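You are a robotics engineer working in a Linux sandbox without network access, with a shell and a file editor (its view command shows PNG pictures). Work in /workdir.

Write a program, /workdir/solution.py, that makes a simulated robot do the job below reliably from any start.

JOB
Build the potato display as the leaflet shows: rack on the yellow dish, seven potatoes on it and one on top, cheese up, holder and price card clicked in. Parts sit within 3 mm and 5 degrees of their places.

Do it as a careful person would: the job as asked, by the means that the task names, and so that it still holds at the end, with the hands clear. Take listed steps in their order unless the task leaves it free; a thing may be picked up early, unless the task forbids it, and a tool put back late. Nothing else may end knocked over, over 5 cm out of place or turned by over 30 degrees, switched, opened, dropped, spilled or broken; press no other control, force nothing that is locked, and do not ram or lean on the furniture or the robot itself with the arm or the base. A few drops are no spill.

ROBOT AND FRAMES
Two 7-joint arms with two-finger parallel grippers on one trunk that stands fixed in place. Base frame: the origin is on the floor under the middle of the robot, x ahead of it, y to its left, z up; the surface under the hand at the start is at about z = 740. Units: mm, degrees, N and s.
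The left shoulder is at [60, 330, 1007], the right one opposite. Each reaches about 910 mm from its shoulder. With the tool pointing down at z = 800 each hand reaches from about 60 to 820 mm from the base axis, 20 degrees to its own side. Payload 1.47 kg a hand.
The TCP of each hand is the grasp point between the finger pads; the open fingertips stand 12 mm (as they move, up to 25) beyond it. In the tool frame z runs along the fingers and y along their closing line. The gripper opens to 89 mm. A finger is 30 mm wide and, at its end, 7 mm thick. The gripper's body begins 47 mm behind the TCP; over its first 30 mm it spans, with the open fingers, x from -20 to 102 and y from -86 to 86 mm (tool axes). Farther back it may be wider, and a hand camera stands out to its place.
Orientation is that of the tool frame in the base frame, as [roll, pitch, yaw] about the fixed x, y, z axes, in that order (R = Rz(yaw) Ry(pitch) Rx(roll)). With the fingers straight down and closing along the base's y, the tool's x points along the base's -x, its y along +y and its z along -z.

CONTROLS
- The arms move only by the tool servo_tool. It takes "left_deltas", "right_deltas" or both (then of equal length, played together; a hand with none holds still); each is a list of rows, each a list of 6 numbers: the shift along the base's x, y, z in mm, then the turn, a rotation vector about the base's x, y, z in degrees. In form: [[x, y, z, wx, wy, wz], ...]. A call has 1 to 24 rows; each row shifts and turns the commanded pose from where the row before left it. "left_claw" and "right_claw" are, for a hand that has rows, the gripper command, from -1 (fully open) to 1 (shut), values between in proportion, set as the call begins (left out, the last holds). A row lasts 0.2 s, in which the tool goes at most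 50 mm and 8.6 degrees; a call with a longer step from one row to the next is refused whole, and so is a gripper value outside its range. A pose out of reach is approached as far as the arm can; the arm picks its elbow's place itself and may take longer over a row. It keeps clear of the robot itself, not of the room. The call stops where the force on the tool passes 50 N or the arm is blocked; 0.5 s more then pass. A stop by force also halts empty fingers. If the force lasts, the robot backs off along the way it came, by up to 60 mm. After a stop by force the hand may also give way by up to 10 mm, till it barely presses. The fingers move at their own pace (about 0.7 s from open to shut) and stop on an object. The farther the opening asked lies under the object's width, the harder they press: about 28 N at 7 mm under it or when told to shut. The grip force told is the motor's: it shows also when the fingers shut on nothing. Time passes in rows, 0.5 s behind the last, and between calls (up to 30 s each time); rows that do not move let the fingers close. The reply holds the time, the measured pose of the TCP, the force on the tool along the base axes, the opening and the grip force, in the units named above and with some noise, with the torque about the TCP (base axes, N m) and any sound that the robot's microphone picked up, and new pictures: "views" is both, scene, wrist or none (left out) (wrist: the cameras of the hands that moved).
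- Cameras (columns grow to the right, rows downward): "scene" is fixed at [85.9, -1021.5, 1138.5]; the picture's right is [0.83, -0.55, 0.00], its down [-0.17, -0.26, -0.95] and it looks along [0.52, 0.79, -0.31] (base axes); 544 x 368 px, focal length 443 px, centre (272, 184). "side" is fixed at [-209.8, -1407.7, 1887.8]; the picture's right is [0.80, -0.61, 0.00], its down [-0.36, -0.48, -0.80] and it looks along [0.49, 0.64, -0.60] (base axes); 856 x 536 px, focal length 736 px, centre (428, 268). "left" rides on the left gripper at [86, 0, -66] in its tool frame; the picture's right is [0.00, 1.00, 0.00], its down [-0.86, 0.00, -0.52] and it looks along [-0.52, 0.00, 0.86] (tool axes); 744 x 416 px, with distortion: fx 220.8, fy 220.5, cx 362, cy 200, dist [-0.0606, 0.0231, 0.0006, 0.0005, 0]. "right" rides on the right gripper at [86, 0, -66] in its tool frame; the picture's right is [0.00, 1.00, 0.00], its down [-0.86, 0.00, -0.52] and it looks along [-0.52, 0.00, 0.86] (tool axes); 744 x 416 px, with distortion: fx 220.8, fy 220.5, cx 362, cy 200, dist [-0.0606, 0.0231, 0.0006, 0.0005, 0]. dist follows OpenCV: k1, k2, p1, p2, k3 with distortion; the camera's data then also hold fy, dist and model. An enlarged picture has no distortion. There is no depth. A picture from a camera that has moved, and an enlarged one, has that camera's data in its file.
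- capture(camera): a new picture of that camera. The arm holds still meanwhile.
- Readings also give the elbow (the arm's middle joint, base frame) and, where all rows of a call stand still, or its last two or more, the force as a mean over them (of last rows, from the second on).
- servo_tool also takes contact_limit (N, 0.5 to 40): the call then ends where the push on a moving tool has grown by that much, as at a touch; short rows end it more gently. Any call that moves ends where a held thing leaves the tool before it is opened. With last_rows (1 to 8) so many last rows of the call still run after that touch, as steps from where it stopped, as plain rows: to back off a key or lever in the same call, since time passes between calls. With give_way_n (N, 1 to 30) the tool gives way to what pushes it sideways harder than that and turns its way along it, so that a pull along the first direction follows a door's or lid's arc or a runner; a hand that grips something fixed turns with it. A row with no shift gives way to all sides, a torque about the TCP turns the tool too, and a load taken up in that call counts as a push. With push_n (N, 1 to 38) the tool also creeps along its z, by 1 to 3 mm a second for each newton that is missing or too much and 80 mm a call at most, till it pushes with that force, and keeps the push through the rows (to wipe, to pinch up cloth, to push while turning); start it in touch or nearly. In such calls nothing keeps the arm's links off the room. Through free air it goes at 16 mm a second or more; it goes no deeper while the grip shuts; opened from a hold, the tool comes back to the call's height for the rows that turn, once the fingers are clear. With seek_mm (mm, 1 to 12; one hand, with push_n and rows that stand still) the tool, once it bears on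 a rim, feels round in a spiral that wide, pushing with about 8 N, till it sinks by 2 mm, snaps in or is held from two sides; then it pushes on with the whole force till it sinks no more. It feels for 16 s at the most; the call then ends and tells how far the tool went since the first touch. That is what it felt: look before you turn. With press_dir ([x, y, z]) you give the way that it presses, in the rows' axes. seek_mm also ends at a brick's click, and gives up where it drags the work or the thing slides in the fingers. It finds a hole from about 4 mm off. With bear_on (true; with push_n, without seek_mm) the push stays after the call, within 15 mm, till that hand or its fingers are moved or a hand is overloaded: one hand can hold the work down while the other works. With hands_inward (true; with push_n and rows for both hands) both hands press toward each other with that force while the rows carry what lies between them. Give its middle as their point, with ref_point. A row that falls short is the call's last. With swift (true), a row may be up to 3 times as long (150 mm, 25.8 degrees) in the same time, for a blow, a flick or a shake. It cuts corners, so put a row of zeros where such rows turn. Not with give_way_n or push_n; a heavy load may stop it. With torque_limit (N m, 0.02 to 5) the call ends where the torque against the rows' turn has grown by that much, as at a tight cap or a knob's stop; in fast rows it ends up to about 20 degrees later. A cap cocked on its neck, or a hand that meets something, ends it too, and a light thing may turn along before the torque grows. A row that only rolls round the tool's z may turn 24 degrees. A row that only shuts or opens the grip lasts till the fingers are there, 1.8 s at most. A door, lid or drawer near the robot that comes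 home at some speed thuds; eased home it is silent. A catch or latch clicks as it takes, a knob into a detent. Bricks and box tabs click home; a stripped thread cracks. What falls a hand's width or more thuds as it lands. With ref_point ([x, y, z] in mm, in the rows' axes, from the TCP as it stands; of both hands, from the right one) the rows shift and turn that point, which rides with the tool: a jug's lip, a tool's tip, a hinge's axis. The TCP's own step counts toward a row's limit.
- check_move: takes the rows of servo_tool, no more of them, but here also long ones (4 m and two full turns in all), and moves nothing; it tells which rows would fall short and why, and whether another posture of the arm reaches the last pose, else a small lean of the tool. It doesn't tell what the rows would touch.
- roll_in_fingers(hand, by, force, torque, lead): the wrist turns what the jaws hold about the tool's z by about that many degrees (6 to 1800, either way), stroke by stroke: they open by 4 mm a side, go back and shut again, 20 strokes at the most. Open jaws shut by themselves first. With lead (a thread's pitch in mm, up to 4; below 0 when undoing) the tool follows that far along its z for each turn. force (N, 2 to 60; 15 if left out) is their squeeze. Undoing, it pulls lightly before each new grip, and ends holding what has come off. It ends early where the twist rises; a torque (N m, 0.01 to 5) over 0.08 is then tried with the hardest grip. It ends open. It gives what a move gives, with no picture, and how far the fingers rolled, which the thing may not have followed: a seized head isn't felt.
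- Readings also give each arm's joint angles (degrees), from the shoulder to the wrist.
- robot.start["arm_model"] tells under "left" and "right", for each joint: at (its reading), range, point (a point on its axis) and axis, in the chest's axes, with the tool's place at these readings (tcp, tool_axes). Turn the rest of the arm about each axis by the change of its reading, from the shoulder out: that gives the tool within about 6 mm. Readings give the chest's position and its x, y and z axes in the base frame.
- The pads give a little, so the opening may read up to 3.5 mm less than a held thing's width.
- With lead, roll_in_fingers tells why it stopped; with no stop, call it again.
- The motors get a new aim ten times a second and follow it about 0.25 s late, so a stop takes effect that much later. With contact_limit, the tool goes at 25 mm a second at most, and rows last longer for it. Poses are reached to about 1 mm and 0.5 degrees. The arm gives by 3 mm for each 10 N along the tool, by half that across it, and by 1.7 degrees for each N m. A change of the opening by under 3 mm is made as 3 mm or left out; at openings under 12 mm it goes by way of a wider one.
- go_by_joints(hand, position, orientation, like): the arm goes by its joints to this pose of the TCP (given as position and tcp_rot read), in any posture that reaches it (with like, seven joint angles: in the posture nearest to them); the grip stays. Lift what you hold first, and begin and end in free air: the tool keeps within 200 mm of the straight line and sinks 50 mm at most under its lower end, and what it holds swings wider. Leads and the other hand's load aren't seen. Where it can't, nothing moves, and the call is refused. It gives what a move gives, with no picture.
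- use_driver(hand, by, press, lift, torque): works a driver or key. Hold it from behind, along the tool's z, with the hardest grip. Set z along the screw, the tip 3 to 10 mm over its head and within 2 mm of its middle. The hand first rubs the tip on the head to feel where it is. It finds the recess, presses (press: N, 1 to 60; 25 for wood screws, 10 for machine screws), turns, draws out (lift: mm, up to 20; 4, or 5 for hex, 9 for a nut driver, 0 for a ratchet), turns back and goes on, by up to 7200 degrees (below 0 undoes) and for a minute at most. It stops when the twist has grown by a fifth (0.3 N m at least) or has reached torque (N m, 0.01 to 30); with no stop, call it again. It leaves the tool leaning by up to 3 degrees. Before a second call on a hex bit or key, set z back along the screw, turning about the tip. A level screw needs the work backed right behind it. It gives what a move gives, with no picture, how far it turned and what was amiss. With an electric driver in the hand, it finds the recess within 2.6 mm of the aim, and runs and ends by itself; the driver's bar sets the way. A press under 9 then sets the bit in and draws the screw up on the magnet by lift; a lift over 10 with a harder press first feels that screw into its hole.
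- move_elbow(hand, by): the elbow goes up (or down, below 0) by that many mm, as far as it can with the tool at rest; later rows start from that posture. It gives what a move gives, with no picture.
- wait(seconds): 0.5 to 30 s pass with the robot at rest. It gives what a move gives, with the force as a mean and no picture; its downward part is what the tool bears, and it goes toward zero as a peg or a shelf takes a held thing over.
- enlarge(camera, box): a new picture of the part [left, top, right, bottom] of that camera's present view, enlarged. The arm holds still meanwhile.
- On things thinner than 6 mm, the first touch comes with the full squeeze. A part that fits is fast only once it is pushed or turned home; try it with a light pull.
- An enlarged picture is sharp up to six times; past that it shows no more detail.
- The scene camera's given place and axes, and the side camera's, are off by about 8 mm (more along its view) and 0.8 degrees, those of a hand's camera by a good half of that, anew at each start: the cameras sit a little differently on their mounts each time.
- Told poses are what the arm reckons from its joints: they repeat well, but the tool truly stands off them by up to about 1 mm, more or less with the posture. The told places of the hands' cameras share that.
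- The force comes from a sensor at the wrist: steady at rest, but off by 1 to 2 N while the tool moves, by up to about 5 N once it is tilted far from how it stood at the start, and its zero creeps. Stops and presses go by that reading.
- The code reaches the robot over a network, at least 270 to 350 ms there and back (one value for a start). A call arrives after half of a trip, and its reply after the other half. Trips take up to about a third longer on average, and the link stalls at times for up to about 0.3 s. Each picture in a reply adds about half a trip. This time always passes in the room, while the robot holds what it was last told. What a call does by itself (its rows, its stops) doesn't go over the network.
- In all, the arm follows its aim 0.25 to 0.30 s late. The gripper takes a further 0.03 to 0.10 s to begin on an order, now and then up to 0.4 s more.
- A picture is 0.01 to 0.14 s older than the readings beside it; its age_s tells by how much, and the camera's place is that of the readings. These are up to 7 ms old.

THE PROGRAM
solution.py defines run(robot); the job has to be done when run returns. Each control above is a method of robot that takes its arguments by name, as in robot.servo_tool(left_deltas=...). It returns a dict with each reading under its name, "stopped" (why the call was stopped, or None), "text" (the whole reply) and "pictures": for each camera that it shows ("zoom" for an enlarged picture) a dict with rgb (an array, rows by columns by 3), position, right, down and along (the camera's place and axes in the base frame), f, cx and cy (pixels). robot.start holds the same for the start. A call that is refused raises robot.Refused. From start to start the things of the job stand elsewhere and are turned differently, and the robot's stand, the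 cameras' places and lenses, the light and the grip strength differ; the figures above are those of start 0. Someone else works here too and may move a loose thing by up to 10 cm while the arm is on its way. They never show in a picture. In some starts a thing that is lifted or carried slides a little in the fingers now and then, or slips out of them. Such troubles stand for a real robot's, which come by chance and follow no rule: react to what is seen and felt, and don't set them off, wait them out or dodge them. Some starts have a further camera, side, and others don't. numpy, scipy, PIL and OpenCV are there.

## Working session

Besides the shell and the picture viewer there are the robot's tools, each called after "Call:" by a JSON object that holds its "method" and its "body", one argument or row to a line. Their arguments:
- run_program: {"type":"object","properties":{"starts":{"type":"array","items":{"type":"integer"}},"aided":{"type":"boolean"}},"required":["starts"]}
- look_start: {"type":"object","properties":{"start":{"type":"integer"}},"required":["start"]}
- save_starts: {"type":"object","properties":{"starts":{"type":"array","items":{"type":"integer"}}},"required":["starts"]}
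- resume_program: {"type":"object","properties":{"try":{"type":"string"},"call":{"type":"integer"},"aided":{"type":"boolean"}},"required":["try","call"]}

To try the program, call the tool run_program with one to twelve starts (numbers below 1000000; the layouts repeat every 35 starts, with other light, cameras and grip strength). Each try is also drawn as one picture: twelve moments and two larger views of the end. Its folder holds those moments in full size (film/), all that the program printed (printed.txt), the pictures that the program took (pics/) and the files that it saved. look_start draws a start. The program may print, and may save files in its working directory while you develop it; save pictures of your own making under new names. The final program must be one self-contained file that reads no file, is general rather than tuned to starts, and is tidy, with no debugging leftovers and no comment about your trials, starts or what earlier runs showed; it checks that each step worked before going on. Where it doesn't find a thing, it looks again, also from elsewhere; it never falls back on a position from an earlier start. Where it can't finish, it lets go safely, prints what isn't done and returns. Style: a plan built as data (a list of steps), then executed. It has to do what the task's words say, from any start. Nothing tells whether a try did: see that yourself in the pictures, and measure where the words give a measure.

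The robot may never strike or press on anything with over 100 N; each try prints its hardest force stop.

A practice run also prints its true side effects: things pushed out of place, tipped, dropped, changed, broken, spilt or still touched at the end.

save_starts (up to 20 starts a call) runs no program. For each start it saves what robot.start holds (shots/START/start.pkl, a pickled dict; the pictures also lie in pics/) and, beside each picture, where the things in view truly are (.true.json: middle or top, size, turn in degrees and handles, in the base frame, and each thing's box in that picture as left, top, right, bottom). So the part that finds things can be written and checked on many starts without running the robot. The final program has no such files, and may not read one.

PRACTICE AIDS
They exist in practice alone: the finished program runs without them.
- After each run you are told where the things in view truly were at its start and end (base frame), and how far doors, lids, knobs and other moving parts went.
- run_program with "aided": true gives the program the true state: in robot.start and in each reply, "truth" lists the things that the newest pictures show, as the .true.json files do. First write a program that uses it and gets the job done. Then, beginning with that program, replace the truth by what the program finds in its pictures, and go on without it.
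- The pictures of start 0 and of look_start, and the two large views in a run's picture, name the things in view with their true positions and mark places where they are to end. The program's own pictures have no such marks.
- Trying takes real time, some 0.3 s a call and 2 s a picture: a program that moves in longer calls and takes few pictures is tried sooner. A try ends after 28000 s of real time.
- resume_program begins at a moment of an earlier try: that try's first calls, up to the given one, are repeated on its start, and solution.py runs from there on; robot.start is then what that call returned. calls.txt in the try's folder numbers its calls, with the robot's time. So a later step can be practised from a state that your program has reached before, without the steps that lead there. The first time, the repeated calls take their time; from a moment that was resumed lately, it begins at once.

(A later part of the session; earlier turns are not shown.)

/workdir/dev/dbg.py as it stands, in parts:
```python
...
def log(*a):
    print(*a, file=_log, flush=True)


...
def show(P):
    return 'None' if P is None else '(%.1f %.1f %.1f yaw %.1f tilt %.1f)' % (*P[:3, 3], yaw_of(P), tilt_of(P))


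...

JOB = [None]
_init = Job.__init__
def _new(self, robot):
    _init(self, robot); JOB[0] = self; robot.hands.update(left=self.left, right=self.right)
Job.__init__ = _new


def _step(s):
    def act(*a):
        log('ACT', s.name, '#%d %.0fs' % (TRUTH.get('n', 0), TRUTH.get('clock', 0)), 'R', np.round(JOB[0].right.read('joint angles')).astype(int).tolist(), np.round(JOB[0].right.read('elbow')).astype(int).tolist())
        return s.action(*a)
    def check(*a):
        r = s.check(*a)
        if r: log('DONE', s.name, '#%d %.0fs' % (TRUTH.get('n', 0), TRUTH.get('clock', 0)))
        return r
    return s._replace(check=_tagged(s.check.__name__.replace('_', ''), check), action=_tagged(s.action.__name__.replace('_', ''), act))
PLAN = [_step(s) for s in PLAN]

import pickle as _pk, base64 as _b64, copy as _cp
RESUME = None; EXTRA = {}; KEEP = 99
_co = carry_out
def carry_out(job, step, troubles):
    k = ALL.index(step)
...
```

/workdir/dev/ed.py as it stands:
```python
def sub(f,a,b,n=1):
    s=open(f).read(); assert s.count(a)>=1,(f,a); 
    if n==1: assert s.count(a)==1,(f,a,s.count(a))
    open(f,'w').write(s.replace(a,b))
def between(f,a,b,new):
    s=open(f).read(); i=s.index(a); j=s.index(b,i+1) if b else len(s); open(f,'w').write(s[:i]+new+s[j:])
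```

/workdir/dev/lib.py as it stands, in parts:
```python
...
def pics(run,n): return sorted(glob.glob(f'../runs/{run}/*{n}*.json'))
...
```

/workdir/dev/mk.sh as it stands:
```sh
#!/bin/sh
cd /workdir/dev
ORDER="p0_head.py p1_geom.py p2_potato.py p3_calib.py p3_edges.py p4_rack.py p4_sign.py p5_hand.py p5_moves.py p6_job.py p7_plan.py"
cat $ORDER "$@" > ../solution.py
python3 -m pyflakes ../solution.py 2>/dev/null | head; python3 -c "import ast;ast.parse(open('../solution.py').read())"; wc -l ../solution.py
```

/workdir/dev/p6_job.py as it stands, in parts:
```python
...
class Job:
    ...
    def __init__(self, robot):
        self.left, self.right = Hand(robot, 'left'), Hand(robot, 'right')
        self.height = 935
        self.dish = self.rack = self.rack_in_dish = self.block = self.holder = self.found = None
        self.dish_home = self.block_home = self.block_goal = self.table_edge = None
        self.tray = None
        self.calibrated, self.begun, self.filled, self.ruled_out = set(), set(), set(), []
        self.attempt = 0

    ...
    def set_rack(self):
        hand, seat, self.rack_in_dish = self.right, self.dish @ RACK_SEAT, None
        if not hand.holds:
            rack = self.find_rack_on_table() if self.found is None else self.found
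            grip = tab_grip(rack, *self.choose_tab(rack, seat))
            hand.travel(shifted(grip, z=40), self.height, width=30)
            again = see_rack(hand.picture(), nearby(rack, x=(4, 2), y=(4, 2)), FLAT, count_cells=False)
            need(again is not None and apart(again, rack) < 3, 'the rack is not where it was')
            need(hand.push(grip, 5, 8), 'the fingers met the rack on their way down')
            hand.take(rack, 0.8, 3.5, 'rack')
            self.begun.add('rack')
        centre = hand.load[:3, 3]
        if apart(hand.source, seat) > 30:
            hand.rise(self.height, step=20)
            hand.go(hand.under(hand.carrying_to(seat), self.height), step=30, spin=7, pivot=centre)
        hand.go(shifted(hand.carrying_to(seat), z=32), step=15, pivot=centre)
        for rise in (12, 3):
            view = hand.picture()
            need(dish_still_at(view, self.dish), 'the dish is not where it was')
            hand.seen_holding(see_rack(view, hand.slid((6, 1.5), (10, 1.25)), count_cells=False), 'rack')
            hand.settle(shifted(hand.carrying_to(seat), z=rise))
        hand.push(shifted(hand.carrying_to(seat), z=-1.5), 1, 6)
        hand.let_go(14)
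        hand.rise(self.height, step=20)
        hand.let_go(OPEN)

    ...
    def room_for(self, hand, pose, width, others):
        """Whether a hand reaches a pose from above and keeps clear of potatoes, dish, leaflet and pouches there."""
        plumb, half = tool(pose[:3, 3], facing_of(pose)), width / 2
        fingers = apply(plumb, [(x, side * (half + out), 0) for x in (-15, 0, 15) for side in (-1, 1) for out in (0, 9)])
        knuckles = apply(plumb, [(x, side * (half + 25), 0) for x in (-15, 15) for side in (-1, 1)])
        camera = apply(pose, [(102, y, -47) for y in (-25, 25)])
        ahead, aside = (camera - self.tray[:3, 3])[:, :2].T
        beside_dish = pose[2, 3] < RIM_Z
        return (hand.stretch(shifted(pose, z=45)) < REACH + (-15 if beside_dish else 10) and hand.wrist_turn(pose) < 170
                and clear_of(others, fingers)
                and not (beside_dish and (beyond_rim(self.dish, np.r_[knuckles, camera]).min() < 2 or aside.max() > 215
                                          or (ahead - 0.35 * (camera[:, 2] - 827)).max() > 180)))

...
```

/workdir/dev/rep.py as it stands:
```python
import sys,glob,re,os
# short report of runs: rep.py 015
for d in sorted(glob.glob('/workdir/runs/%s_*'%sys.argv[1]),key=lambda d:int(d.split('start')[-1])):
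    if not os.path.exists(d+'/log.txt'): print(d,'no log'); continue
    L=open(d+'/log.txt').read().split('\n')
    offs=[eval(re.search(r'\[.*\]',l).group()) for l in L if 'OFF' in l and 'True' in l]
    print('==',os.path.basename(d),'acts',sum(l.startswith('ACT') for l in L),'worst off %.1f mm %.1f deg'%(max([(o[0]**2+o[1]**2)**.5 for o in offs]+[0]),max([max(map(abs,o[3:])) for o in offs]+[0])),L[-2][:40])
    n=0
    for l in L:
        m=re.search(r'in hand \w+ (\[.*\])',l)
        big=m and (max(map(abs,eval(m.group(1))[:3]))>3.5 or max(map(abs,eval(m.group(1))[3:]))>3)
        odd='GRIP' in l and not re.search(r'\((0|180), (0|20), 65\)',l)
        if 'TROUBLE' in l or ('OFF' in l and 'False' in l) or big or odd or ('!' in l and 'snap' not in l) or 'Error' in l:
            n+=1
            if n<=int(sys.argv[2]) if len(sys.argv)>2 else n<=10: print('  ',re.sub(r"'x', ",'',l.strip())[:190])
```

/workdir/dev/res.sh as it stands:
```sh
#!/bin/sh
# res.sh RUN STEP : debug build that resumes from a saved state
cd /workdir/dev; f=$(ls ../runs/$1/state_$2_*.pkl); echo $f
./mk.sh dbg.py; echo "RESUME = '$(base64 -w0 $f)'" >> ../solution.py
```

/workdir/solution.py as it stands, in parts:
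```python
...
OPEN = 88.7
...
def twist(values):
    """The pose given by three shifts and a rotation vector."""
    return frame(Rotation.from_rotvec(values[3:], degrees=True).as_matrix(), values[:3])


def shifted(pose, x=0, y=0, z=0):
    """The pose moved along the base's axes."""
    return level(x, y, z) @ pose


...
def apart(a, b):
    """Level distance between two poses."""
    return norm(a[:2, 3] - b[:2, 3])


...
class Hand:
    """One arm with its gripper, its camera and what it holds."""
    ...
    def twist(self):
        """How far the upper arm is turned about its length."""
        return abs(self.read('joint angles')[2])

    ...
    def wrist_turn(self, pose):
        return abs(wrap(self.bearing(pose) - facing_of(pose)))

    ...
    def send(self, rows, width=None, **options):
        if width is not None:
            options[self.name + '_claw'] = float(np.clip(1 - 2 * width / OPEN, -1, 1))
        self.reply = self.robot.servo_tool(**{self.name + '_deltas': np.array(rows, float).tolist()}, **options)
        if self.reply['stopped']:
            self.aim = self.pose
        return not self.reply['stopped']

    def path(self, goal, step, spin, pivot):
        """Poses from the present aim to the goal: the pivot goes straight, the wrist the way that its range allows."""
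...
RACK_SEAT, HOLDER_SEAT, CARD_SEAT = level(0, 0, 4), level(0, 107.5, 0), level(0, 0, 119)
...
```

Call:
{"method": "run_program", "body": {
  "starts": [37,38,40,42,44,50,52,53],
  "aided": true
}}

```text
start 37: the program ran to its end; ended at 1159 s after 758 calls; force stops 0; side effects: none; picture: runs/018_start37/film.png
truly, at the start (base frame, mm): square yellow dish middle [684.0, -232.0, 776.0], turned -93.0 degrees; potato rack middle [586.0, -554.0, 765.0], turned 159.0 degrees; cheese potato middle [521.0, -10.0, 764.0], turned -178.0 degrees; cheese potato middle [523.0, 76.0, 764.0], turned 175.0 degrees; cheese potato middle [522.0, 159.0, 764.0], turned 0.0 degrees; cheese potato middle [620.0, -11.0, 764.0], turned 179.0 degrees; cheese potato middle [619.0, 72.0, 764.0], turned -5.0 degrees; cheese potato middle [622.0, 161.0, 764.0], turned -176.0 degrees; cheese potato middle [716.0, -16.0, 764.0], turned 3.0 degrees; cheese potato middle [719.0, 73.0, 764.0], turned 177.0 degrees; card holder middle [857.0, -487.0, 811.0], turned -102.0 degrees; cheese potato price card middle [834.0, -599.0, 781.0], turned -102.0 degrees; dark baking tray middle [620.0, 73.0, 746.0], turned -91.0 degrees; uncapped kale pouch middle [607.0, 350.0, 806.0], turned -87.0 degrees; uncapped kale pouch middle [677.0, 350.0, 806.0], turned -92.0 degrees; uncapped kale pouch middle [747.0, 350.0, 806.0], turned -89.0 degrees
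truly, at the end (base frame, mm): square yellow dish middle [683.0, -230.0, 776.0], turned -93.0 degrees; potato rack middle [683.0, -231.0, 820.0], turned -93.0 degrees; cheese potato middle [749.0, -281.0, 835.0], turned -93.0 degrees; cheese potato middle [755.0, -185.0, 835.0], turned -93.0 degrees; cheese potato middle [682.0, -230.0, 835.0], turned -93.0 degrees; cheese potato middle [678.0, -306.0, 835.0], turned -93.0 degrees; cheese potato middle [686.0, -153.0, 835.0], turned -93.0 degrees; cheese potato middle [615.0, -177.0, 835.0], turned -93.0 degrees; cheese potato middle [609.0, -274.0, 835.0], turned -94.0 degrees; cheese potato middle [682.0, -230.0, 874.0], turned -93.0 degrees; card holder middle [791.0, -237.0, 881.0], turned -93.0 degrees; cheese potato price card middle [791.0, -237.0, 969.0], turned -92.0 degrees; uncapped kale pouch middle [607.0, 350.0, 806.0], turned -87.0 degrees; uncapped carrot pouch middle [607.0, 470.0, 806.0], turned -93.0 degrees; uncapped kale pouch middle [677.0, 350.0, 806.0], turned -92.0 degrees; uncapped carrot pouch middle [677.0, 470.0, 806.0], turned -88.0 degrees
truly, parts that move: pizza box inner wall turns from 90 (shut) to 0 (open) degrees: 0 at the start, 0 to 0 on the way, 0 at the end; pizza box wall top turns from 90 (shut) to 0 (open) degrees: -0 at the start, -0 to -0 on the way, -0 at the end; pizza box left front ear turns from 90 (shut) to 0 (open) degrees: -0 at the start, -0 to -0 on the way, -0 at the end
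middle potato on the rack: the potato is not where it was
The potato display is built.

start 38: the program ran to its end; ended at 1201 s after 764 calls; force stops 0; side effects: none; picture: runs/018_start38/film.png
truly, at the start (base frame, mm): square yellow dish middle [627.0, -176.0, 776.0], turned -91.0 degrees; potato rack middle [606.0, -517.0, 765.0], turned -112.0 degrees; cheese potato middle [484.0, 57.0, 764.0], turned -177.0 degrees; cheese potato middle [484.0, 143.0, 764.0], turned 176.0 degrees; cheese potato middle [481.0, 225.0, 764.0], turned 1.0 degrees; cheese potato middle [582.0, 57.0, 764.0], turned -180.0 degrees; cheese potato middle [579.0, 140.0, 764.0], turned -4.0 degrees; cheese potato middle [581.0, 229.0, 764.0], turned -175.0 degrees; cheese potato middle [678.0, 54.0, 764.0], turned 4.0 degrees; cheese potato middle [679.0, 143.0, 764.0], turned 178.0 degrees; card holder middle [873.0, -411.0, 811.0], turned -104.0 degrees; cheese potato price card middle [847.0, -523.0, 781.0], turned -104.0 degrees; dark baking tray middle [580.0, 141.0, 746.0], turned -90.0 degrees
truly, at the end (base frame, mm): square yellow dish middle [627.0, -176.0, 776.0], turned -91.0 degrees; potato rack middle [627.0, -177.0, 820.0], turned -91.0 degrees; cheese potato middle [695.0, -225.0, 835.0], turned -91.0 degrees; cheese potato middle [697.0, -128.0, 835.0], turned -91.0 degrees; cheese potato middle [626.0, -175.0, 835.0], turned -91.0 degrees; cheese potato middle [625.0, -253.0, 835.0], turned -91.0 degrees; cheese potato middle [627.0, -99.0, 835.0], turned -90.0 degrees; cheese potato middle [557.0, -127.0, 835.0], turned -90.0 degrees; cheese potato middle [555.0, -223.0, 835.0], turned -91.0 degrees; cheese potato middle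 [626.0, -175.0, 874.0], turned -91.0 degrees; card holder middle [735.0, -178.0, 881.0], turned -91.0 degrees; cheese potato price card middle [736.0, -178.0, 969.0], turned -90.0 degrees; uncapped kale pouch middle [607.0, 400.0, 806.0], turned -87.0 degrees; uncapped carrot pouch middle [607.0, 520.0, 806.0], turned -93.0 degrees; uncapped kale pouch middle [677.0, 400.0, 806.0], turned -92.0 degrees; uncapped carrot pouch middle [677.0, 520.0, 806.0], turned -88.0 degrees
truly, parts that move: pizza box inner wall turns from 90 (shut) to 0 (open) degrees: 0 at the start, 0 to 0 on the way, 0 at the end; pizza box wall top turns from 90 (shut) to 0 (open) degrees: -0 at the start, -0 to -0 on the way, -0 at the end; pizza box front wall turns from 90 (shut) to 0 (open) degrees: -0 at the start, -0 to -0 on the way, -0 at the end; pizza box left front ear turns from 90 (shut) to 0 (open) degrees: -0 at the start, -0 to -0 on the way, -0 at the end
price card clicked in: the right hand was stopped
The potato display is built.

start 40: the program ran to its end; ended at 1230 s after 832 calls; force stops 0; side effects: none; picture: runs/018_start40/film.png
truly, at the start (base frame, mm): square yellow dish middle [607.0, -158.0, 776.0], turned -85.0 degrees; potato rack middle [537.0, -483.0, 765.0], turned 26.0 degrees; cheese potato middle [449.0, 87.0, 764.0], turned 177.0 degrees; cheese potato middle [457.0, 173.0, 764.0], turned 170.0 degrees; cheese potato middle [463.0, 255.0, 764.0], turned -5.0 degrees; cheese potato middle [546.0, 77.0, 764.0], turned 174.0 degrees; cheese potato middle [552.0, 160.0, 764.0], turned -10.0 degrees; cheese potato middle [563.0, 249.0, 764.0], turned 179.0 degrees; cheese potato middle [641.0, 65.0, 764.0], turned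 -2.0 degrees; cheese potato middle [652.0, 153.0, 764.0], turned 172.0 degrees; card holder middle [802.0, -420.0, 811.0], turned -65.0 degrees; cheese potato price card middle [850.0, -524.0, 781.0], turned -65.0 degrees; dark baking tray middle [553.0, 162.0, 746.0], turned -96.0 degrees; uncapped kale pouch middle [557.0, 400.0, 806.0], turned -87.0 degrees; uncapped kale pouch middle [627.0, 400.0, 806.0], turned -92.0 degrees; uncapped kale pouch middle [697.0, 400.0, 806.0], turned -89.0 degrees
truly, at the end (base frame, mm): square yellow dish middle [607.0, -158.0, 776.0], turned -85.0 degrees; potato rack middle [608.0, -157.0, 820.0], turned -85.0 degrees; cheese potato middle [679.0, -198.0, 835.0], turned -86.0 degrees; cheese potato middle [612.0, -233.0, 835.0], turned -85.0 degrees; cheese potato middle [540.0, -210.0, 835.0], turned -85.0 degrees; cheese potato middle [672.0, -102.0, 835.0], turned -86.0 degrees; cheese potato middle [607.0, -157.0, 835.0], turned -85.0 degrees; cheese potato middle [606.0, -157.0, 874.0], turned -85.0 degrees; cheese potato middle [600.0, -80.0, 835.0], turned -85.0 degrees; cheese potato middle [533.0, -114.0, 835.0], turned -85.0 degrees; card holder middle [716.0, -148.0, 881.0], turned -85.0 degrees; cheese potato price card middle [717.0, -147.0, 969.0], turned -85.0 degrees; uncapped kale pouch middle [557.0, 400.0, 806.0], turned -87.0 degrees; uncapped carrot pouch middle [557.0, 520.0, 806.0], turned -93.0 degrees; uncapped kale pouch middle [627.0, 400.0, 806.0], turned -92.0 degrees; uncapped carrot pouch middle [627.0, 520.0, 806.0], turned -88.0 degrees
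truly, parts that move: pizza box left front ear turns from 90 (shut) to 0 (open) degrees: -0 at the start, -0 to -0 on the way, -0 at the end; pizza box inner wall turns from 90 (shut) to 0 (open) degrees: 0 at the start, 0 to 0 on the way, 0 at the end
The potato display is built.

start 42: the program ran to its end; ended at 1137 s after 755 calls; force stops 0; side effects: none; picture: runs/018_start42/film.png
truly, at the start (base frame, mm): square yellow dish middle [626.0, -149.0, 776.0], turned -88.0 degrees; potato rack middle [486.0, -444.0, 765.0], turned -175.0 degrees; cheese potato middle [518.0, 94.0, 764.0], turned -176.0 degrees; cheese potato middle [517.0, 180.0, 764.0], turned 177.0 degrees; cheese potato middle [513.0, 263.0, 764.0], turned 2.0 degrees; cheese potato middle [616.0, 97.0, 764.0], turned -179.0 degrees; cheese potato middle [612.0, 179.0, 764.0], turned -3.0 degrees; cheese potato middle [612.0, 269.0, 764.0], turned -174.0 degrees; cheese potato middle [712.0, 95.0, 764.0], turned 5.0 degrees; cheese potato middle [712.0, 185.0, 764.0], turned 179.0 degrees; card holder middle [901.0, -319.0, 811.0], turned -123.0 degrees; cheese potato price card middle [840.0, -416.0, 781.0], turned -123.0 degrees; dark baking tray middle [613.0, 181.0, 746.0], turned -89.0 degrees; uncapped kale pouch middle [557.0, 450.0, 806.0], turned -87.0 degrees; uncapped kale pouch middle [627.0, 450.0, 806.0], turned -92.0 degrees
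truly, at the end (base frame, mm): square yellow dish middle [626.0, -149.0, 776.0], turned -88.0 degrees; potato rack middle [626.0, -148.0, 820.0], turned -89.0 degrees; cheese potato middle [696.0, -193.0, 835.0], turned -89.0 degrees; cheese potato middle [693.0, -97.0, 835.0], turned -89.0 degrees; cheese potato middle [625.0, -147.0, 835.0], turned -88.0 degrees; cheese potato middle [627.0, -223.0, 835.0], turned -89.0 degrees; cheese potato middle [623.0, -70.0, 835.0], turned -88.0 degrees; cheese potato middle [554.0, -100.0, 835.0], turned -89.0 degrees; cheese potato middle [556.0, -198.0, 835.0], turned -89.0 degrees; cheese potato middle [625.0, -147.0, 874.0], turned -88.0 degrees; card holder middle [734.0, -145.0, 881.0], turned -89.0 degrees; cheese potato price card middle [734.0, -145.0, 969.0], turned -89.0 degrees; uncapped kale pouch middle [557.0, 450.0, 806.0], turned -87.0 degrees; uncapped carrot pouch middle [557.0, 570.0, 806.0], turned -93.0 degrees; uncapped kale pouch middle [627.0, 450.0, 806.0], turned -92.0 degrees; uncapped carrot pouch middle [627.0, 570.0, 806.0], turned -88.0 degrees
truly, parts that move: pizza box inner wall turns from 90 (shut) to 0 (open) degrees: 0 at the start, 0 to 0 on the way, 0 at the end; pizza box wall top turns from 90 (shut) to 0 (open) degrees: -0 at the start, -0 to -0 on the way, -0 at the end; pizza box right front ear turns from 90 (shut) to 0 (open) degrees: -0 at the start, -0 to -0 on the way, -0 at the end
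The potato display is built.

start 44: the program ran to its end; ended at 1152 s after 804 calls; force stops 0; side effects: none; picture: runs/018_start44/film.png
truly, at the start (base frame, mm): square yellow dish middle [635.0, -116.0, 776.0], turned -91.0 degrees; potato rack middle [498.0, -452.0, 765.0], turned -87.0 degrees; cheese potato middle [522.0, 113.0, 764.0], turned -173.0 degrees; cheese potato middle [516.0, 198.0, 764.0], turned -180.0 degrees; cheese potato middle [508.0, 281.0, 764.0], turned 5.0 degrees; cheese potato middle [620.0, 120.0, 764.0], turned -176.0 degrees; cheese potato middle [612.0, 202.0, 764.0], turned 0.0 degrees; cheese potato middle [608.0, 291.0, 764.0], turned -171.0 degrees; cheese potato middle [716.0, 123.0, 764.0], turned 8.0 degrees; cheese potato middle [712.0, 212.0, 764.0], turned -178.0 degrees; card holder middle [745.0, -421.0, 811.0], turned -68.0 degrees; cheese potato price card middle [789.0, -527.0, 781.0], turned -68.0 degrees; dark baking tray middle [613.0, 204.0, 746.0], turned -86.0 degrees; uncapped kale pouch middle [557.0, 450.0, 806.0], turned -87.0 degrees; uncapped kale pouch middle [627.0, 450.0, 806.0], turned -92.0 degrees
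truly, at the end (base frame, mm): square yellow dish middle [635.0, -116.0, 776.0], turned -91.0 degrees; potato rack middle [635.0, -116.0, 820.0], turned -91.0 degrees; cheese potato middle [703.0, -164.0, 835.0], turned -91.0 degrees; cheese potato middle [704.0, -67.0, 835.0], turned -91.0 degrees; cheese potato middle [634.0, -115.0, 835.0], turned -91.0 degrees; cheese potato middle [633.0, -191.0, 835.0], turned -91.0 degrees; cheese potato middle [634.0, -38.0, 835.0], turned -91.0 degrees; cheese potato middle [564.0, -66.0, 835.0], turned -91.0 degrees; cheese potato middle [562.0, -163.0, 835.0], turned -91.0 degrees; cheese potato middle [634.0, -115.0, 874.0], turned -91.0 degrees; card holder middle [743.0, -117.0, 881.0], turned -90.0 degrees; cheese potato price card middle [744.0, -117.0, 969.0], turned -91.0 degrees; uncapped kale pouch middle [557.0, 450.0, 806.0], turned -87.0 degrees; uncapped carrot pouch middle [557.0, 570.0, 806.0], turned -93.0 degrees; uncapped kale pouch middle [627.0, 450.0, 806.0], turned -92.0 degrees; uncapped carrot pouch middle [627.0, 570.0, 806.0], turned -88.0 degrees
truly, parts that move: pizza box inner wall turns from 90 (shut) to 0 (open) degrees: 0 at the start, 0 to 0 on the way, 0 at the end; pizza box wall top turns from 90 (shut) to 0 (open) degrees: -0 at the start, -0 to -0 on the way, -0 at the end; pizza box front wall turns from 90 (shut) to 0 (open) degrees: -0 at the start, -0 to -0 on the way, -0 at the end; pizza box left front ear turns from 90 (shut) to 0 (open) degrees: -0 at the start, -0 to -0 on the way, -0 at the end
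The potato display is built.

start 50: the program ran to its end; ended at 1070 s after 734 calls; force stops 0; side effects: none; picture: runs/018_start50/film.png
truly, at the start (base frame, mm): square yellow dish middle [623.0, -203.0, 776.0], turned -88.0 degrees; potato rack middle [504.0, -522.0, 765.0], turned -160.0 degrees; cheese potato middle [518.0, 46.0, 764.0], turned -175.0 degrees; cheese potato middle [516.0, 132.0, 764.0], turned 178.0 degrees; cheese potato middle [511.0, 215.0, 764.0], turned 3.0 degrees; cheese potato middle [616.0, 49.0, 764.0], turned -178.0 degrees; cheese potato middle [612.0, 132.0, 764.0], turned -2.0 degrees; cheese potato middle [611.0, 221.0, 764.0], turned -173.0 degrees; cheese potato middle [713.0, 49.0, 764.0], turned 6.0 degrees; cheese potato middle [712.0, 139.0, 764.0], turned 180.0 degrees; card holder middle [923.0, -389.0, 811.0], turned -116.0 degrees; cheese potato price card middle [874.0, -493.0, 781.0], turned -116.0 degrees; uncapped kale pouch middle [557.0, 400.0, 806.0], turned -87.0 degrees; dark baking tray middle [613.0, 134.0, 746.0], turned -88.0 degrees; uncapped kale pouch middle [627.0, 400.0, 806.0], turned -92.0 degrees; uncapped kale pouch middle [697.0, 400.0, 806.0], turned -89.0 degrees
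truly, at the end (base frame, mm): square yellow dish middle [623.0, -203.0, 776.0], turned -88.0 degrees; potato rack middle [623.0, -203.0, 820.0], turned -88.0 degrees; cheese potato middle [693.0, -248.0, 835.0], turned -88.0 degrees; cheese potato middle [691.0, -152.0, 835.0], turned -88.0 degrees; cheese potato middle [622.0, -202.0, 835.0], turned -88.0 degrees; cheese potato middle [624.0, -279.0, 835.0], turned -88.0 degrees; cheese potato middle [620.0, -125.0, 835.0], turned -88.0 degrees; cheese potato middle [551.0, -156.0, 835.0], turned -88.0 degrees; cheese potato middle [553.0, -253.0, 835.0], turned -88.0 degrees; cheese potato middle [622.0, -203.0, 874.0], turned -88.0 degrees; card holder middle [731.0, -200.0, 881.0], turned -88.0 degrees; cheese potato price card middle [732.0, -199.0, 969.0], turned -88.0 degrees; uncapped kale pouch middle [557.0, 400.0, 806.0], turned -87.0 degrees; uncapped carrot pouch middle [557.0, 520.0, 806.0], turned -93.0 degrees; uncapped kale pouch middle [627.0, 400.0, 806.0], turned -92.0 degrees; uncapped carrot pouch middle [627.0, 520.0, 806.0], turned -88.0 degrees
truly, parts that move: pizza box inner wall turns from 90 (shut) to 0 (open) degrees: 0 at the start, 0 to 0 on the way, 0 at the end; pizza box wall top turns from 90 (shut) to 0 (open) degrees: -0 at the start, -0 to -0 on the way, -0 at the end; pizza box right front ear turns from 90 (shut) to 0 (open) degrees: -0 at the start, -0 to -0 on the way, -0 at the end; pizza box front wall turns from 90 (shut) to 0 (open) degrees: -0 at the start, -0 to -0 on the way, -0 at the end
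left potato on the rack: the potato is not where it was
The potato display is built.

start 52: the program ran to its end; ended at 1136 s after 748 calls; force stops 0; side effects: none; picture: runs/018_start52/film.png
truly, at the start (base frame, mm): square yellow dish middle [595.0, -209.0, 776.0], turned 4.0 degrees; potato rack middle [479.0, -515.0, 765.0], turned -164.0 degrees; cheese potato middle [509.0, 87.0, 764.0], turned 178.0 degrees; cheese potato middle [517.0, 173.0, 764.0], turned 171.0 degrees; cheese potato middle [522.0, 255.0, 764.0], turned -4.0 degrees; cheese potato middle [607.0, 78.0, 764.0], turned 175.0 degrees; cheese potato middle [612.0, 161.0, 764.0], turned -9.0 degrees; cheese potato middle [622.0, 250.0, 764.0], turned 180.0 degrees; cheese potato middle [702.0, 66.0, 764.0], turned -1.0 degrees; cheese potato middle [712.0, 155.0, 764.0], turned 173.0 degrees; card holder middle [834.0, -303.0, 811.0], turned -54.0 degrees; cheese potato price card middle [903.0, -395.0, 781.0], turned -54.0 degrees; dark baking tray middle [613.0, 162.0, 746.0], turned -95.0 degrees; uncapped kale pouch middle [557.0, 400.0, 806.0], turned -87.0 degrees; uncapped kale pouch middle [627.0, 400.0, 806.0], turned -92.0 degrees; uncapped kale pouch middle [697.0, 400.0, 806.0], turned -89.0 degrees
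truly, at the end (base frame, mm): square yellow dish middle [595.0, -209.0, 776.0], turned 4.0 degrees; potato rack middle [595.0, -209.0, 820.0], turned -86.0 degrees; cheese potato middle [666.0, -251.0, 835.0], turned -86.0 degrees; cheese potato middle [660.0, -155.0, 835.0], turned -86.0 degrees; cheese potato middle [588.0, -132.0, 835.0], turned -86.0 degrees; cheese potato middle [599.0, -286.0, 835.0], turned -86.0 degrees; cheese potato middle [593.0, -209.0, 835.0], turned -86.0 degrees; cheese potato middle [520.0, -165.0, 835.0], turned -86.0 degrees; cheese potato middle [527.0, -262.0, 835.0], turned -86.0 degrees; cheese potato middle [593.0, -208.0, 874.0], turned -86.0 degrees; card holder middle [703.0, -202.0, 881.0], turned -86.0 degrees; cheese potato price card middle [703.0, -202.0, 969.0], turned -86.0 degrees; uncapped kale pouch middle [557.0, 400.0, 806.0], turned -87.0 degrees; uncapped carrot pouch middle [557.0, 520.0, 806.0], turned -93.0 degrees; uncapped kale pouch middle [627.0, 400.0, 806.0], turned -92.0 degrees; uncapped carrot pouch middle [627.0, 520.0, 806.0], turned -88.0 degrees
truly, parts that move: pizza box inner wall turns from 90 (shut) to 0 (open) degrees: 0 at the start, 0 to 0 on the way, 0 at the end; pizza box wall top turns from 90 (shut) to 0 (open) degrees: -0 at the start, -0 to -0 on the way, -0 at the end; pizza box right front ear turns from 90 (shut) to 0 (open) degrees: -0 at the start, -0 to -0 on the way, -0 at the end; pizza box front wall turns from 90 (shut) to 0 (open) degrees: -0 at the start, -0 to -0 on the way, -0 at the end; pizza box left front ear turns from 90 (shut) to 0 (open) degrees: -0 at the start, -0 to -0 on the way, -0 at the end
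rack on the dish: the rack is not where it was
The potato display is built.

start 53: the program ran to its end; ended at 931 s after 627 calls; force stops 0; side effects: none; picture: runs/018_start53/film.png
truly, at the start (base frame, mm): square yellow dish middle [597.0, -293.0, 776.0], turned 177.0 degrees; potato rack middle [592.0, -632.0, 765.0], turned 46.0 degrees; cheese potato middle [452.0, -73.0, 764.0], turned -178.0 degrees; cheese potato middle [453.0, 13.0, 764.0], turned 175.0 degrees; cheese potato middle [452.0, 96.0, 764.0], turned 0.0 degrees; cheese potato middle [550.0, -74.0, 764.0], turned 179.0 degrees; cheese potato middle [549.0, 8.0, 764.0], turned -5.0 degrees; cheese potato middle [552.0, 98.0, 764.0], turned -176.0 degrees; cheese potato middle [646.0, -79.0, 764.0], turned 3.0 degrees; cheese potato middle [649.0, 10.0, 764.0], turned 177.0 degrees; card holder middle [839.0, -455.0, 811.0], turned -104.0 degrees; cheese potato price card middle [813.0, -567.0, 781.0], turned -104.0 degrees; dark baking tray middle [550.0, 10.0, 746.0], turned -91.0 degrees; uncapped kale pouch middle [557.0, 300.0, 806.0], turned -87.0 degrees; uncapped kale pouch middle [627.0, 300.0, 806.0], turned -92.0 degrees; uncapped kale pouch middle [697.0, 300.0, 806.0], turned -89.0 degrees
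truly, at the end (base frame, mm): square yellow dish middle [597.0, -293.0, 776.0], turned 177.0 degrees; potato rack middle [597.0, -292.0, 820.0], turned -94.0 degrees; cheese potato middle [662.0, -343.0, 835.0], turned -93.0 degrees; cheese potato middle [595.0, -291.0, 874.0], turned -94.0 degrees; cheese potato middle [595.0, -291.0, 835.0], turned -93.0 degrees; cheese potato middle [668.0, -248.0, 835.0], turned -94.0 degrees; cheese potato middle [591.0, -368.0, 835.0], turned -94.0 degrees; cheese potato middle [522.0, -335.0, 835.0], turned -93.0 degrees; cheese potato middle [601.0, -214.0, 835.0], turned -94.0 degrees; cheese potato middle [528.0, -240.0, 835.0], turned -93.0 degrees; card holder middle [704.0, -298.0, 881.0], turned -93.0 degrees; cheese potato price card middle [704.0, -297.0, 969.0], turned -93.0 degrees; uncapped carrot pouch middle [557.0, 420.0, 806.0], turned -93.0 degrees; uncapped kale pouch middle [557.0, 300.0, 806.0], turned -87.0 degrees; uncapped carrot pouch middle [627.0, 420.0, 806.0], turned -88.0 degrees; uncapped kale pouch middle [627.0, 300.0, 806.0], turned -92.0 degrees
truly, parts that move: pizza box inner wall turns from 90 (shut) to 0 (open) degrees: 0 at the start, 0 to 0 on the way, 0 at the end
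The potato display is built.
```

```bash
cd /workdir/dev; python3 rep.py 018 7 | cut -c1-170; sed -n '/DONE holder clicked/,$p' ../runs/018_start38/log.txt | head -24 | cut -c1-200; grep "setcard\|recover" ../runs/018_start38/trace.txt | head -22 | cut -c1-130
```

```text
== 018_start37 acts 20 worst off 1.4 mm 0.6 deg real 431 s
   OFF racksits [-0.1, 1.0, 0.1, -0.0, -0.5, 0.1] False
   TROUBLE #292 ['setpotato', 'fetchpotato', 'takepotato'] the potato is not where it was
== 018_start38 acts 18 worst off 0.9 mm 0.4 deg real 435 s
   in hand rack [0.4, 0.5, -7.9, -0.0, -1.0, 0.0]
   in hand potato [1.0, 0.2, -1.2, -2.9, 2.0, -3.9]
   OFF potatosits [-0.2, -0.7, -0.2, 0.0, -0.2, -3.2] False
   ! #688 setcard 1069s r [779.7, -494.3, 862.6] [2.3, 0.9, -0.3] 0.0 [-36, 65, 20, 51, 41, 68, -104] stopped in row 6 (right hand): the held thing left the tool; the com
   TROUBLE #688 ['setcard'] the right hand was stopped
   in hand card [-2.8, -0.0, -3.4, -0.0, 3.1, -0.0]
== 018_start40 acts 20 worst off 1.6 mm 0.8 deg real 464 s
   OFF racksits [-0.5, 1.2, 0.1, 0.1, -0.3, 0.1] False
   OFF racksits [-1.0, 1.8, 0.0, 0.1, -0.3, -0.2] False
   OFF potatosits [-1.8, -0.4, -0.1, 0.1, -0.2, 0.2] False
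   OFF potatosits [-1.5, 0.5, 0.0, 0.2, -0.3, -0.2] False
   in hand holder [0.6, -4.8, -0.2, -1.6, 0.2, -0.2]
== 018_start42 acts 16 worst off 1.6 mm 0.6 deg real 416 s
   ! #570 takepotato 853s l [713.6, 182.8, 935.2] [0.4, 0.5, 0.3] 64.8 [25, 47, -23, 57, 17, 80, -175] WRIST
   ! #571 takepotato 855s l [713.7, 184.0, 822.8] [0.9, 0.2, 0.6] 64.8 [24, 50, -18, 68, 15, 64, -175] WRIST
   ! #572 takepotato 856s l [713.5, 184.1, 822.5] [0.4, 0.5, 0.0] 64.8 [24, 50, -18, 69, 15, 64, -175] WRIST
   ! #574 takepotato 858s l [712.8, 184.4, 802.6] [0.7, 0.1, 0.2] 64.8 [24, 52, -18, 70, 15, 61, -175] WRIST
   ! #576 takepotato 860s l [713.1, 183.1, 803.8] [0.9, 0.3, 0.1] 64.8 [24, 51, -17, 70, 16, 61, -176] WRIST
   ! #580 takepotato 865s l [712.7, 182.7, 779.0] [0.6, 0.4, -0.2] 64.8 [21, 53, -13, 70, 12, 58, -173] WRIST
== 018_start44 acts 17 worst off 1.4 mm 0.5 deg real 435 s
   OFF racksits [0.1, 1.2, 0.3, 0.0, -0.4, 0.0] False
== 018_start50 acts 17 worst off 1.7 mm 0.6 deg real 401 s
   TROUBLE #325 ['setpotato', 'fetchpotato', 'takepotato'] the potato is not where it was
== 018_start52 acts 17 worst off 1.6 mm 0.6 deg real 432 s
   TROUBLE #78 ['setrack'] the rack is not where it was
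== 018_start53 acts 16 worst off 1.3 mm 0.4 deg real 362 s
DONE holder clicked in #672 1043s
ACT price card clicked in #672 1043s R [7, 15, 9, 96, -10, 50, 21] [184, -305, 1276]
    124_findblock_rz see_block (809.0 -444.0 768.0 yaw -120.8 tilt 0.0) 0.93 T(809 -445 754 yaw -121 tilt 0)
    124_findblock_rz see_outline (779.4 -493.7 746.0 yaw -121.0 tilt 0.0) 1.00 
    125_setcard_rw see_outline (809.3 -443.1 768.0 yaw -120.9 tilt 0.0) 0.64 
    ! #688 setcard 1069s r [779.7, -494.3, 862.6] [2.3, 0.9, -0.3] 0.0 [-36, 65, 20, 51, 41, 68, -104] stopped in row 6 (right hand): the held thing left the tool; the commanded pose is now the measur
  TROUBLE #688 ['x', 'setcard'] the right hand was stopped
ACT price card clicked in #695 1079s R [-38, 61, 20, 49, 40, 74, -101] [291, -490, 1106]
    126_findblock_rz see_block (809.4 -444.3 768.0 yaw -120.7 tilt 0.0) 0.93 T(809 -445 754 yaw -121 tilt 0)
    126_findblock_rz see_outline (779.5 -493.7 746.0 yaw -120.8 tilt 0.0) 1.00 
    127_setcard_rw see_outline (809.4 -443.3 768.0 yaw -120.7 tilt 0.0) 0.64 
    128_lineupcard_lz see_outline (735.2 -178.7 815.6 yaw -90.5 tilt 0.2) 0.96 
    128_lineupcard_lz see_outline (736.4 -176.1 960.6 yaw -90.5 tilt 2.6) 1.00 
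    in hand card [-2.8, -0.0, -3.4, -0.0, 3.1, -0.0]
    129_lineupcard_lz see_outline (735.2 -178.7 815.6 yaw -90.5 tilt 0.2) 0.97 
    129_lineupcard_lz see_outline (734.6 -178.0 961.2 yaw -90.5 tilt 0.1) 1.00 
    in hand card [0.0, 0.0, -0.2, 0.0, -0.1, -0.0]
    ! #736 clickin 1147s r [735.7, -176.2, 1010.0] [2.6, 1.6, 4.8] 2.0 [-17, 49, 28, 57, 32, 77, -95] heard: snap
    130_cardsits_lz see_outline (735.2 -178.7 815.8 yaw -90.5 tilt 0.0) 0.65 
    130_cardsits_lz see_outline (735.2 -178.6 934.6 yaw -90.5 tilt 0.2) 1.00 
    OFF cardsits [-0.0, -0.0, -0.1, 0.0, -0.2, 0.0] True
DONE price card clicked in #741 1154s
    131_findblock_rz see_block (809.4 -444.3 768.0 yaw -120.7 tilt 0.0) 0.92 T(809 -445 754 yaw -121 tilt 0)
ACT block back in its place #747 1168s R [-16, 5, 11, 113, 3, 32, -8] [137, -342, 1294]
676 1052 setcard r 11 [780.4, -493.6, 938.8] [179.8, -55.0, 58.9] F [2.6, 0.6, -0.9] w 23.6 [-36, 59, 19, 49, 41, 72, -98] None
677 1054 setcard r 4 [780.7, -494.3, 852.8] [-180.0, -54.9, 58.9] F [2.6, 0.8, -0.7] w 23.6 [-36, 66, 19, 51, 41, 67, -104] None
678 1056 setcard r 1 [780.7, -494.3, 852.8] [-180.0, -54.9, 58.9] F [2.6, 0.8, -0.7] w 23.6 [-36, 66, 19, 51, 41, 67, -104] None
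680 1057 setcard r 1 [780.6, -494.3, 842.8] [179.9, -55.0, 59.0] F [2.5, 1.0, -0.2] w 23.6 [-36, 67, 19, 51, 41, 67, -105] None
681 1058 setcard r 1 [780.3, -494.2, 842.4] [-180.0, -54.9, 58.9] F [2.7, 0.8, -0.7] w 23.6 [-36, 67, 19, 51, 41, 67, -105] None
682 1060 setcard r 1 [779.6, -493.8, 843.2] [-180.0, -54.9, 58.9] F [2.9, 0.8, -0.8] w 23.6 [-36, 66, 19, 52, 41, 66, -105] None
683 1061 setcard r 1 [779.7, -493.9, 843.3] [-180.0, -54.9, 58.9] F [2.8, 0.6, -0.8] w 23.6 [-36, 66, 19, 52, 41, 66, -105] None
684 1062 setcard r 1 [778.8, -493.1, 844.5] [-180.0, -54.9, 58.9] F [2.7, 1.0, -0.5] w 23.6 [-36, 66, 19, 52, 41, 66, -105] None
685 1063 setcard r 1 [778.8, -493.2, 844.4] [-180.0, -54.9, 58.9] F [2.8, 0.8, -0.8] w 23.6 [-36, 66, 20, 52, 41, 66, -105] None
686 1065 setcard r 6 [780.2, -494.6, 819.7] [179.9, -55.4, 59.4] F [2.6, 0.9, -0.6] w 23.6 [-36, 70, 20, 49, 41, 67, -106] None
687 1067 setcard r 2 [780.0, -494.6, 819.6] [-180.0, -55.5, 59.4] F [2.6, 1.0, -0.3] w 2.0 [-36, 70, 20, 49, 41, 66, -106] None
688 1069 setcard r 6 [779.7, -494.3, 862.6] [180.0, -55.4, 59.3] F [2.3, 0.9, -0.3] w 0.0 [-36, 65, 20, 51, 41, 68, -104] stopped 
689 1070 recover l 1 [399.9, 400.2, 1081.1] [179.9, -10.3, -0.4] F [-0.1, 0.6, 0.8] w 88.8 [-31, -35, 13, 131, 12, 74, -23] None
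690 1072 recover l 2 [399.9, 400.2, 1081.1] [179.9, -10.3, -0.4] F [0.1, 0.7, 1.1] w 88.8 [-31, -35, 13, 131, 12, 74, -23] None
691 1073 recover r 1 [779.8, -494.3, 862.8] [-180.0, -55.4, 59.4] F [2.6, 0.8, -0.4] w 0.0 [-36, 65, 20, 50, 41, 68, -104] None
692 1074 recover r 2 [779.7, -494.3, 862.8] [-180.0, -55.4, 59.4] F [2.6, 0.9, -0.3] w 20.0 [-36, 65, 20, 50, 41, 68, -104] None
693 1076 recover r 3 [767.3, -515.2, 880.5] [-180.0, -55.4, 59.4] F [2.9, 1.0, -0.6] w 20.0 [-38, 63, 20, 51, 40, 71, -104] None
694 1077 recover r 2 [767.2, -515.4, 919.7] [180.0, -55.3, 59.3] F [2.8, 1.4, -0.9] w 20.0 [-38, 61, 20, 49, 40, 73, -101] None
695 1079 recover r 2 [767.3, -515.3, 919.6] [-180.0, -55.4, 59.4] F [2.9, 1.3, -1.2] w 88.8 [-38, 61, 20, 49, 40, 74, -101] None
700 1089 setcard r 11 [779.0, -493.8, 929.6] [-179.8, -54.8, 58.9] F [2.5, 0.7, -1.1] w 24.4 [-36, 60, 20, 50, 40, 72, -98] None
701 1091 setcard r 4 [778.8, -493.3, 853.4] [-179.9, -54.9, 58.9] F [2.9, 0.8, -0.7] w 24.4 [-36, 65, 20, 52, 40, 67, -104] None
702 1092 setcard r 1 [778.7, -493.5, 853.8] [-179.9, -54.9, 58.9] F [3.0, 0.7, -0.6] w 24.4 [-36, 65, 20, 52, 40, 67, -104] None
```

```bash
cd /workdir/dev; cat > /tmp/e.py <<'E'
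from ed import *
sub('p6_job.py','hand.wrist_turn(pose) < 170','hand.wrist_turn(pose) < 160')
sub('p6_job.py','''        self.tray = None
''','''        self.tray, self.rack_trim = None, np.zeros(2)
''')
sub('p6_job.py','''        hand, seat, self.rack_in_dish = self.right, self.dish @ RACK_SEAT, None
''','''        """Sets the rack on the dish; after a near miss the aim is trimmed by most of that miss."""
        hand, seat, self.rack_in_dish = self.right, self.dish @ RACK_SEAT, None
        if self.found is not None and apart(self.found, seat) < 3:
            self.rack_trim += 0.8 * (seat - self.found)[:2, 3]
        seat = shifted(seat, *self.rack_trim)
''')
sub('dbg.py','''JOB = [None]
''','''JOB = [None]
DROPS = []      # (name, condition(hand, pose), extra twist): practice drops, in order
_take2, _follow = Hand.take, Hand.follow
def _take3(self, thing, least, most, name):
    _take2(self, thing, least, most, name); self.what = name
Hand.take = _take3
def _follow2(self, poses, **o):
    if DROPS and self.load is not None and getattr(self, 'what', None) == DROPS[0][0]:
        for k, p in enumerate(poses):
            if DROPS[0][1](self, p @ self.load):
                d = DROPS.pop(0); w = self.load_width
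                _follow(self, poses[:k + 1], **o)
                if len(d) > 2: _follow(self, self.path(self.aim @ self.load @ twist(d[2]) @ inv(self.load), 20, 8, (0, 0, 0)))
                log('  DROP', d[0], show(self.aim @ self.load))
                self.send([[0] * 6] * 2, width=min(OPEN, w + 25)); self.send([[0, 0, 10, 0, 0, 0]] * 3); self.send([[0] * 6], width=max(0, w - 14))
                self.aim = self.pose
                return False
    return _follow(self, poses, **o)
Hand.follow = _follow2
def lifted(h): return lambda hand, p: p[2, 3] - hand.source[2, 3] >= h
def carried(d): return lambda hand, p: apart(p, hand.source) >= d
''')
E
PYTHONPATH=. python3 /tmp/e.py; ls ../runs/018_start53/state_* | tr '\n' ' ' | sed 's/..\/runs\/018_start53\///g'; ./res.sh 018_start53 03; cat >> ../solution.py <<'E'
EXTRA = dict(rack_trim=np.zeros(2)); KEEP = 1
DROPS += [('rack', lifted(40)), ('rack', lifted(90)), ('rack', carried(250))]
E
```

```text
state_00_call0.pkl state_01_call30.pkl state_02_call59.pkl state_03_call66.pkl state_04_call102.pkl state_05_call122.pkl state_06_call163.pkl state_07_call206.pkl state_08_call245.pkl state_09_call290.pkl state_10_call334.pkl state_11_call377.pkl state_12_call423.pkl state_13_call428.pkl state_14_call433.pkl state_15_call438.pkl state_16_call443.pkl state_17_call448.pkl state_18_call453.pkl state_19_call516.pkl state_20_call519.pkl state_21_call558.pkl state_22_call603.pkl state_23_call621.pkl state_24_call621.pkl ../runs/018_start53/state_03_call66.pkl
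1804 ../solution.py
```

Call:
{"method": "resume_program", "body": {
  "try": "018_start53",
  "call": 66,
  "aided": true
}}

```text
start 53: the program ran to its end; ended at 440 s after 210 calls; force stops 0; side effects: none; picture: runs/019_start53/film.png
truly, at the start (base frame, mm): square yellow dish middle [597.0, -293.0, 776.0], turned 177.0 degrees; potato rack middle [592.0, -632.0, 765.0], turned 46.0 degrees; cheese potato middle [452.0, -73.0, 764.0], turned -178.0 degrees; cheese potato middle [453.0, 13.0, 764.0], turned 175.0 degrees; cheese potato middle [452.0, 96.0, 764.0], turned 0.0 degrees; cheese potato middle [550.0, -74.0, 764.0], turned 179.0 degrees; cheese potato middle [549.0, 8.0, 764.0], turned -5.0 degrees; cheese potato middle [552.0, 98.0, 764.0], turned -176.0 degrees; cheese potato middle [646.0, -79.0, 764.0], turned 3.0 degrees; cheese potato middle [649.0, 10.0, 764.0], turned 177.0 degrees; card holder middle [839.0, -455.0, 811.0], turned -104.0 degrees; cheese potato price card middle [813.0, -567.0, 781.0], turned -104.0 degrees; dark baking tray middle [550.0, 10.0, 746.0], turned -91.0 degrees; uncapped kale pouch middle [557.0, 300.0, 806.0], turned -87.0 degrees; uncapped kale pouch middle [627.0, 300.0, 806.0], turned -92.0 degrees; uncapped kale pouch middle [697.0, 300.0, 806.0], turned -89.0 degrees
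truly, at the end (base frame, mm): square yellow dish middle [597.0, -293.0, 776.0], turned 177.0 degrees; potato rack middle [593.0, -380.0, 820.0], turned -56.0 degrees; cheese potato middle [452.0, -73.0, 764.0], turned -178.0 degrees; cheese potato middle [453.0, 13.0, 764.0], turned 175.0 degrees; cheese potato middle [452.0, 96.0, 764.0], turned 0.0 degrees; cheese potato middle [550.0, -74.0, 764.0], turned 179.0 degrees; cheese potato middle [549.0, 8.0, 764.0], turned -5.0 degrees; cheese potato middle [552.0, 98.0, 764.0], turned -176.0 degrees; cheese potato middle [646.0, -79.0, 764.0], turned 3.0 degrees; cheese potato middle [649.0, 10.0, 764.0], turned 177.0 degrees; card holder middle [839.0, -455.0, 811.0], turned -104.0 degrees; cheese potato price card middle [813.0, -567.0, 781.0], turned -104.0 degrees; uncapped carrot pouch middle [557.0, 420.0, 806.0], turned -93.0 degrees; uncapped kale pouch middle [557.0, 300.0, 806.0], turned -87.0 degrees; uncapped carrot pouch middle [627.0, 420.0, 806.0], turned -88.0 degrees; uncapped kale pouch middle [627.0, 300.0, 806.0], turned -92.0 degrees
truly, parts that move: pizza box inner wall turns from 90 (shut) to 0 (open) degrees: 0 at the start, 0 to 0 on the way, 0 at the end; pizza box right front ear turns from 90 (shut) to 0 (open) degrees: -0 at the start, -0 to -0 on the way, -0 at the end; pizza box wall top turns from 90 (shut) to 0 (open) degrees: -0 at the start, -0 to -0 on the way, -0 at the end; pizza box front wall turns from 90 (shut) to 0 (open) degrees: -0 at the start, -0 to -0 on the way, -0 at the end
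rack on the dish: the right hand was stopped
rack on the dish: the right hand was stopped
rack on the dish: the right hand was stopped
rack on the dish: the rack is not to be seen
rack on the dish: the rack is not to be seen
rack on the dish: the rack is not to be seen
Not done: rack on the dish
```

```bash
cd /workdir/dev; grep -v "see_dish" ../runs/019_start53/log.txt | head -32 | cut -c1-150; python3 - <<'E'
from lib import *
fs=[f[:-5]+'.png' for f in pics('019_start53','')]
print([os.path.basename(f) for f in fs[8:24]])
E
```

```text
ACT rack on the dish #0 0s R [-24, 14, 32, 88, -7, 81, 8] [173, -350, 1282]
    002_findrackontable_rz see_rack (591.6 -631.0 760.0 yaw 46.3 tilt 0.0) 0.85 T(592 -632 765 yaw 46 tilt 0)
    003_setrack_rw see_rack (591.9 -630.3 760.0 yaw 46.3 tilt 0.0) 0.73 T(592 -632 765 yaw 46 tilt 0)
  DROP rack (592.5 -631.9 813.8 yaw 46.4 tilt 0.3)
  TROUBLE #16 ['x', 'setrack'] the right hand was stopped
    004_finddish_rz see_rack None 0.03 T(594 -630 765 yaw 46 tilt 0)
ACT rack on the dish #26 152s R [-14, 14, 21, 86, -5, 81, 7] [180, -340, 1279]
    006_findrackontable_rz see_rack (593.7 -629.0 760.0 yaw 46.2 tilt 0.0) 0.84 T(594 -630 765 yaw 46 tilt 0)
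    007_setrack_rw see_rack (593.6 -628.6 760.0 yaw 46.2 tilt 0.0) 0.70 T(594 -630 765 yaw 46 tilt 0)
  DROP rack (594.5 -629.8 850.9 yaw 46.4 tilt 0.2)
  TROUBLE #42 ['x', 'setrack'] the right hand was stopped
    008_finddish_rz see_rack None 0.05 T(595 -628 765 yaw 46 tilt 0)
ACT rack on the dish #51 193s R [-4, 13, 10, 86, -2, 81, 5] [178, -330, 1280]
    010_findrackontable_rz see_rack (594.6 -627.3 760.0 yaw 46.2 tilt 0.0) 0.85 T(595 -628 765 yaw 46 tilt 0)
    011_setrack_rw see_rack (594.6 -626.8 760.0 yaw 46.2 tilt 0.0) 0.72 T(595 -628 765 yaw 46 tilt 0)
  DROP rack (596.1 -376.2 905.1 yaw -58.4 tilt 0.1)
  TROUBLE #68 ['x', 'setrack'] the right hand was stopped
    012_finddish_rz see_rack None 0.12 T(593 -380 820 yaw -56 tilt 0)
ACT rack on the dish #76 236s R [8, 13, -4, 87, 1, 80, 3] [176, -318, 1281]
    014_findrackontable_rz see_rack None 0.06 T(593 -380 820 yaw -56 tilt 0)
    015_findrackontable_rz see_rack None 0.06 T(593 -380 820 yaw -56 tilt 0)
    017_findrackontable_rz see_rack None 0.02 T(593 -380 820 yaw -56 tilt 0)
    018_findrackontable_rz see_rack None 0.03 T(593 -380 820 yaw -56 tilt 0)
    020_findrackontable_rz see_rack None 0.09 T(593 -380 820 yaw -56 tilt 0)
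    021_findrackontable_rz see_rack None 0.01 T(593 -380 820 yaw -56 tilt 0)
    023_findrackontable_rz see_rack None 0.12 T(593 -380 820 yaw -56 tilt 0)
    024_findrackontable_rz see_rack None 0.07 T(593 -380 820 yaw -56 tilt 0)
    025_finddish_rz see_rack None 0.14 T(593 -380 820 yaw -56 tilt 0)
ACT rack on the dish #119 305s R [2, 13, 2, 86, -1, 81, 5] [178, -324, 1280]
    027_findrackontable_rz see_rack None 0.08 T(593 -380 820 yaw -56 tilt 0)
    028_findrackontable_rz see_rack None 0.04 T(593 -380 820 yaw -56 tilt 0)
    030_findrackontable_rz see_rack None 0.02 T(593 -380 820 yaw -56 tilt 0)
['009_findrackontable_rw.png', '010_findrackontable_rz.png', '011_setrack_rw.png', '012_finddish_rz.png', '013_findrackontable_rw.png', '014_findrackontable_rz.png', '015_findrackontable_rz.png', '016_findrackontable_rw.png', '017_findrackontable_rz.png', '018_findrackontable_rz.png', '019_findrackontable_rw.png', '020_findrackontable_rz.png', '021_findrackontable_rz.png', '022_findrackontable_rw.png', '023_findrackontable_rz.png', '024_findrackontable_rz.png']
```

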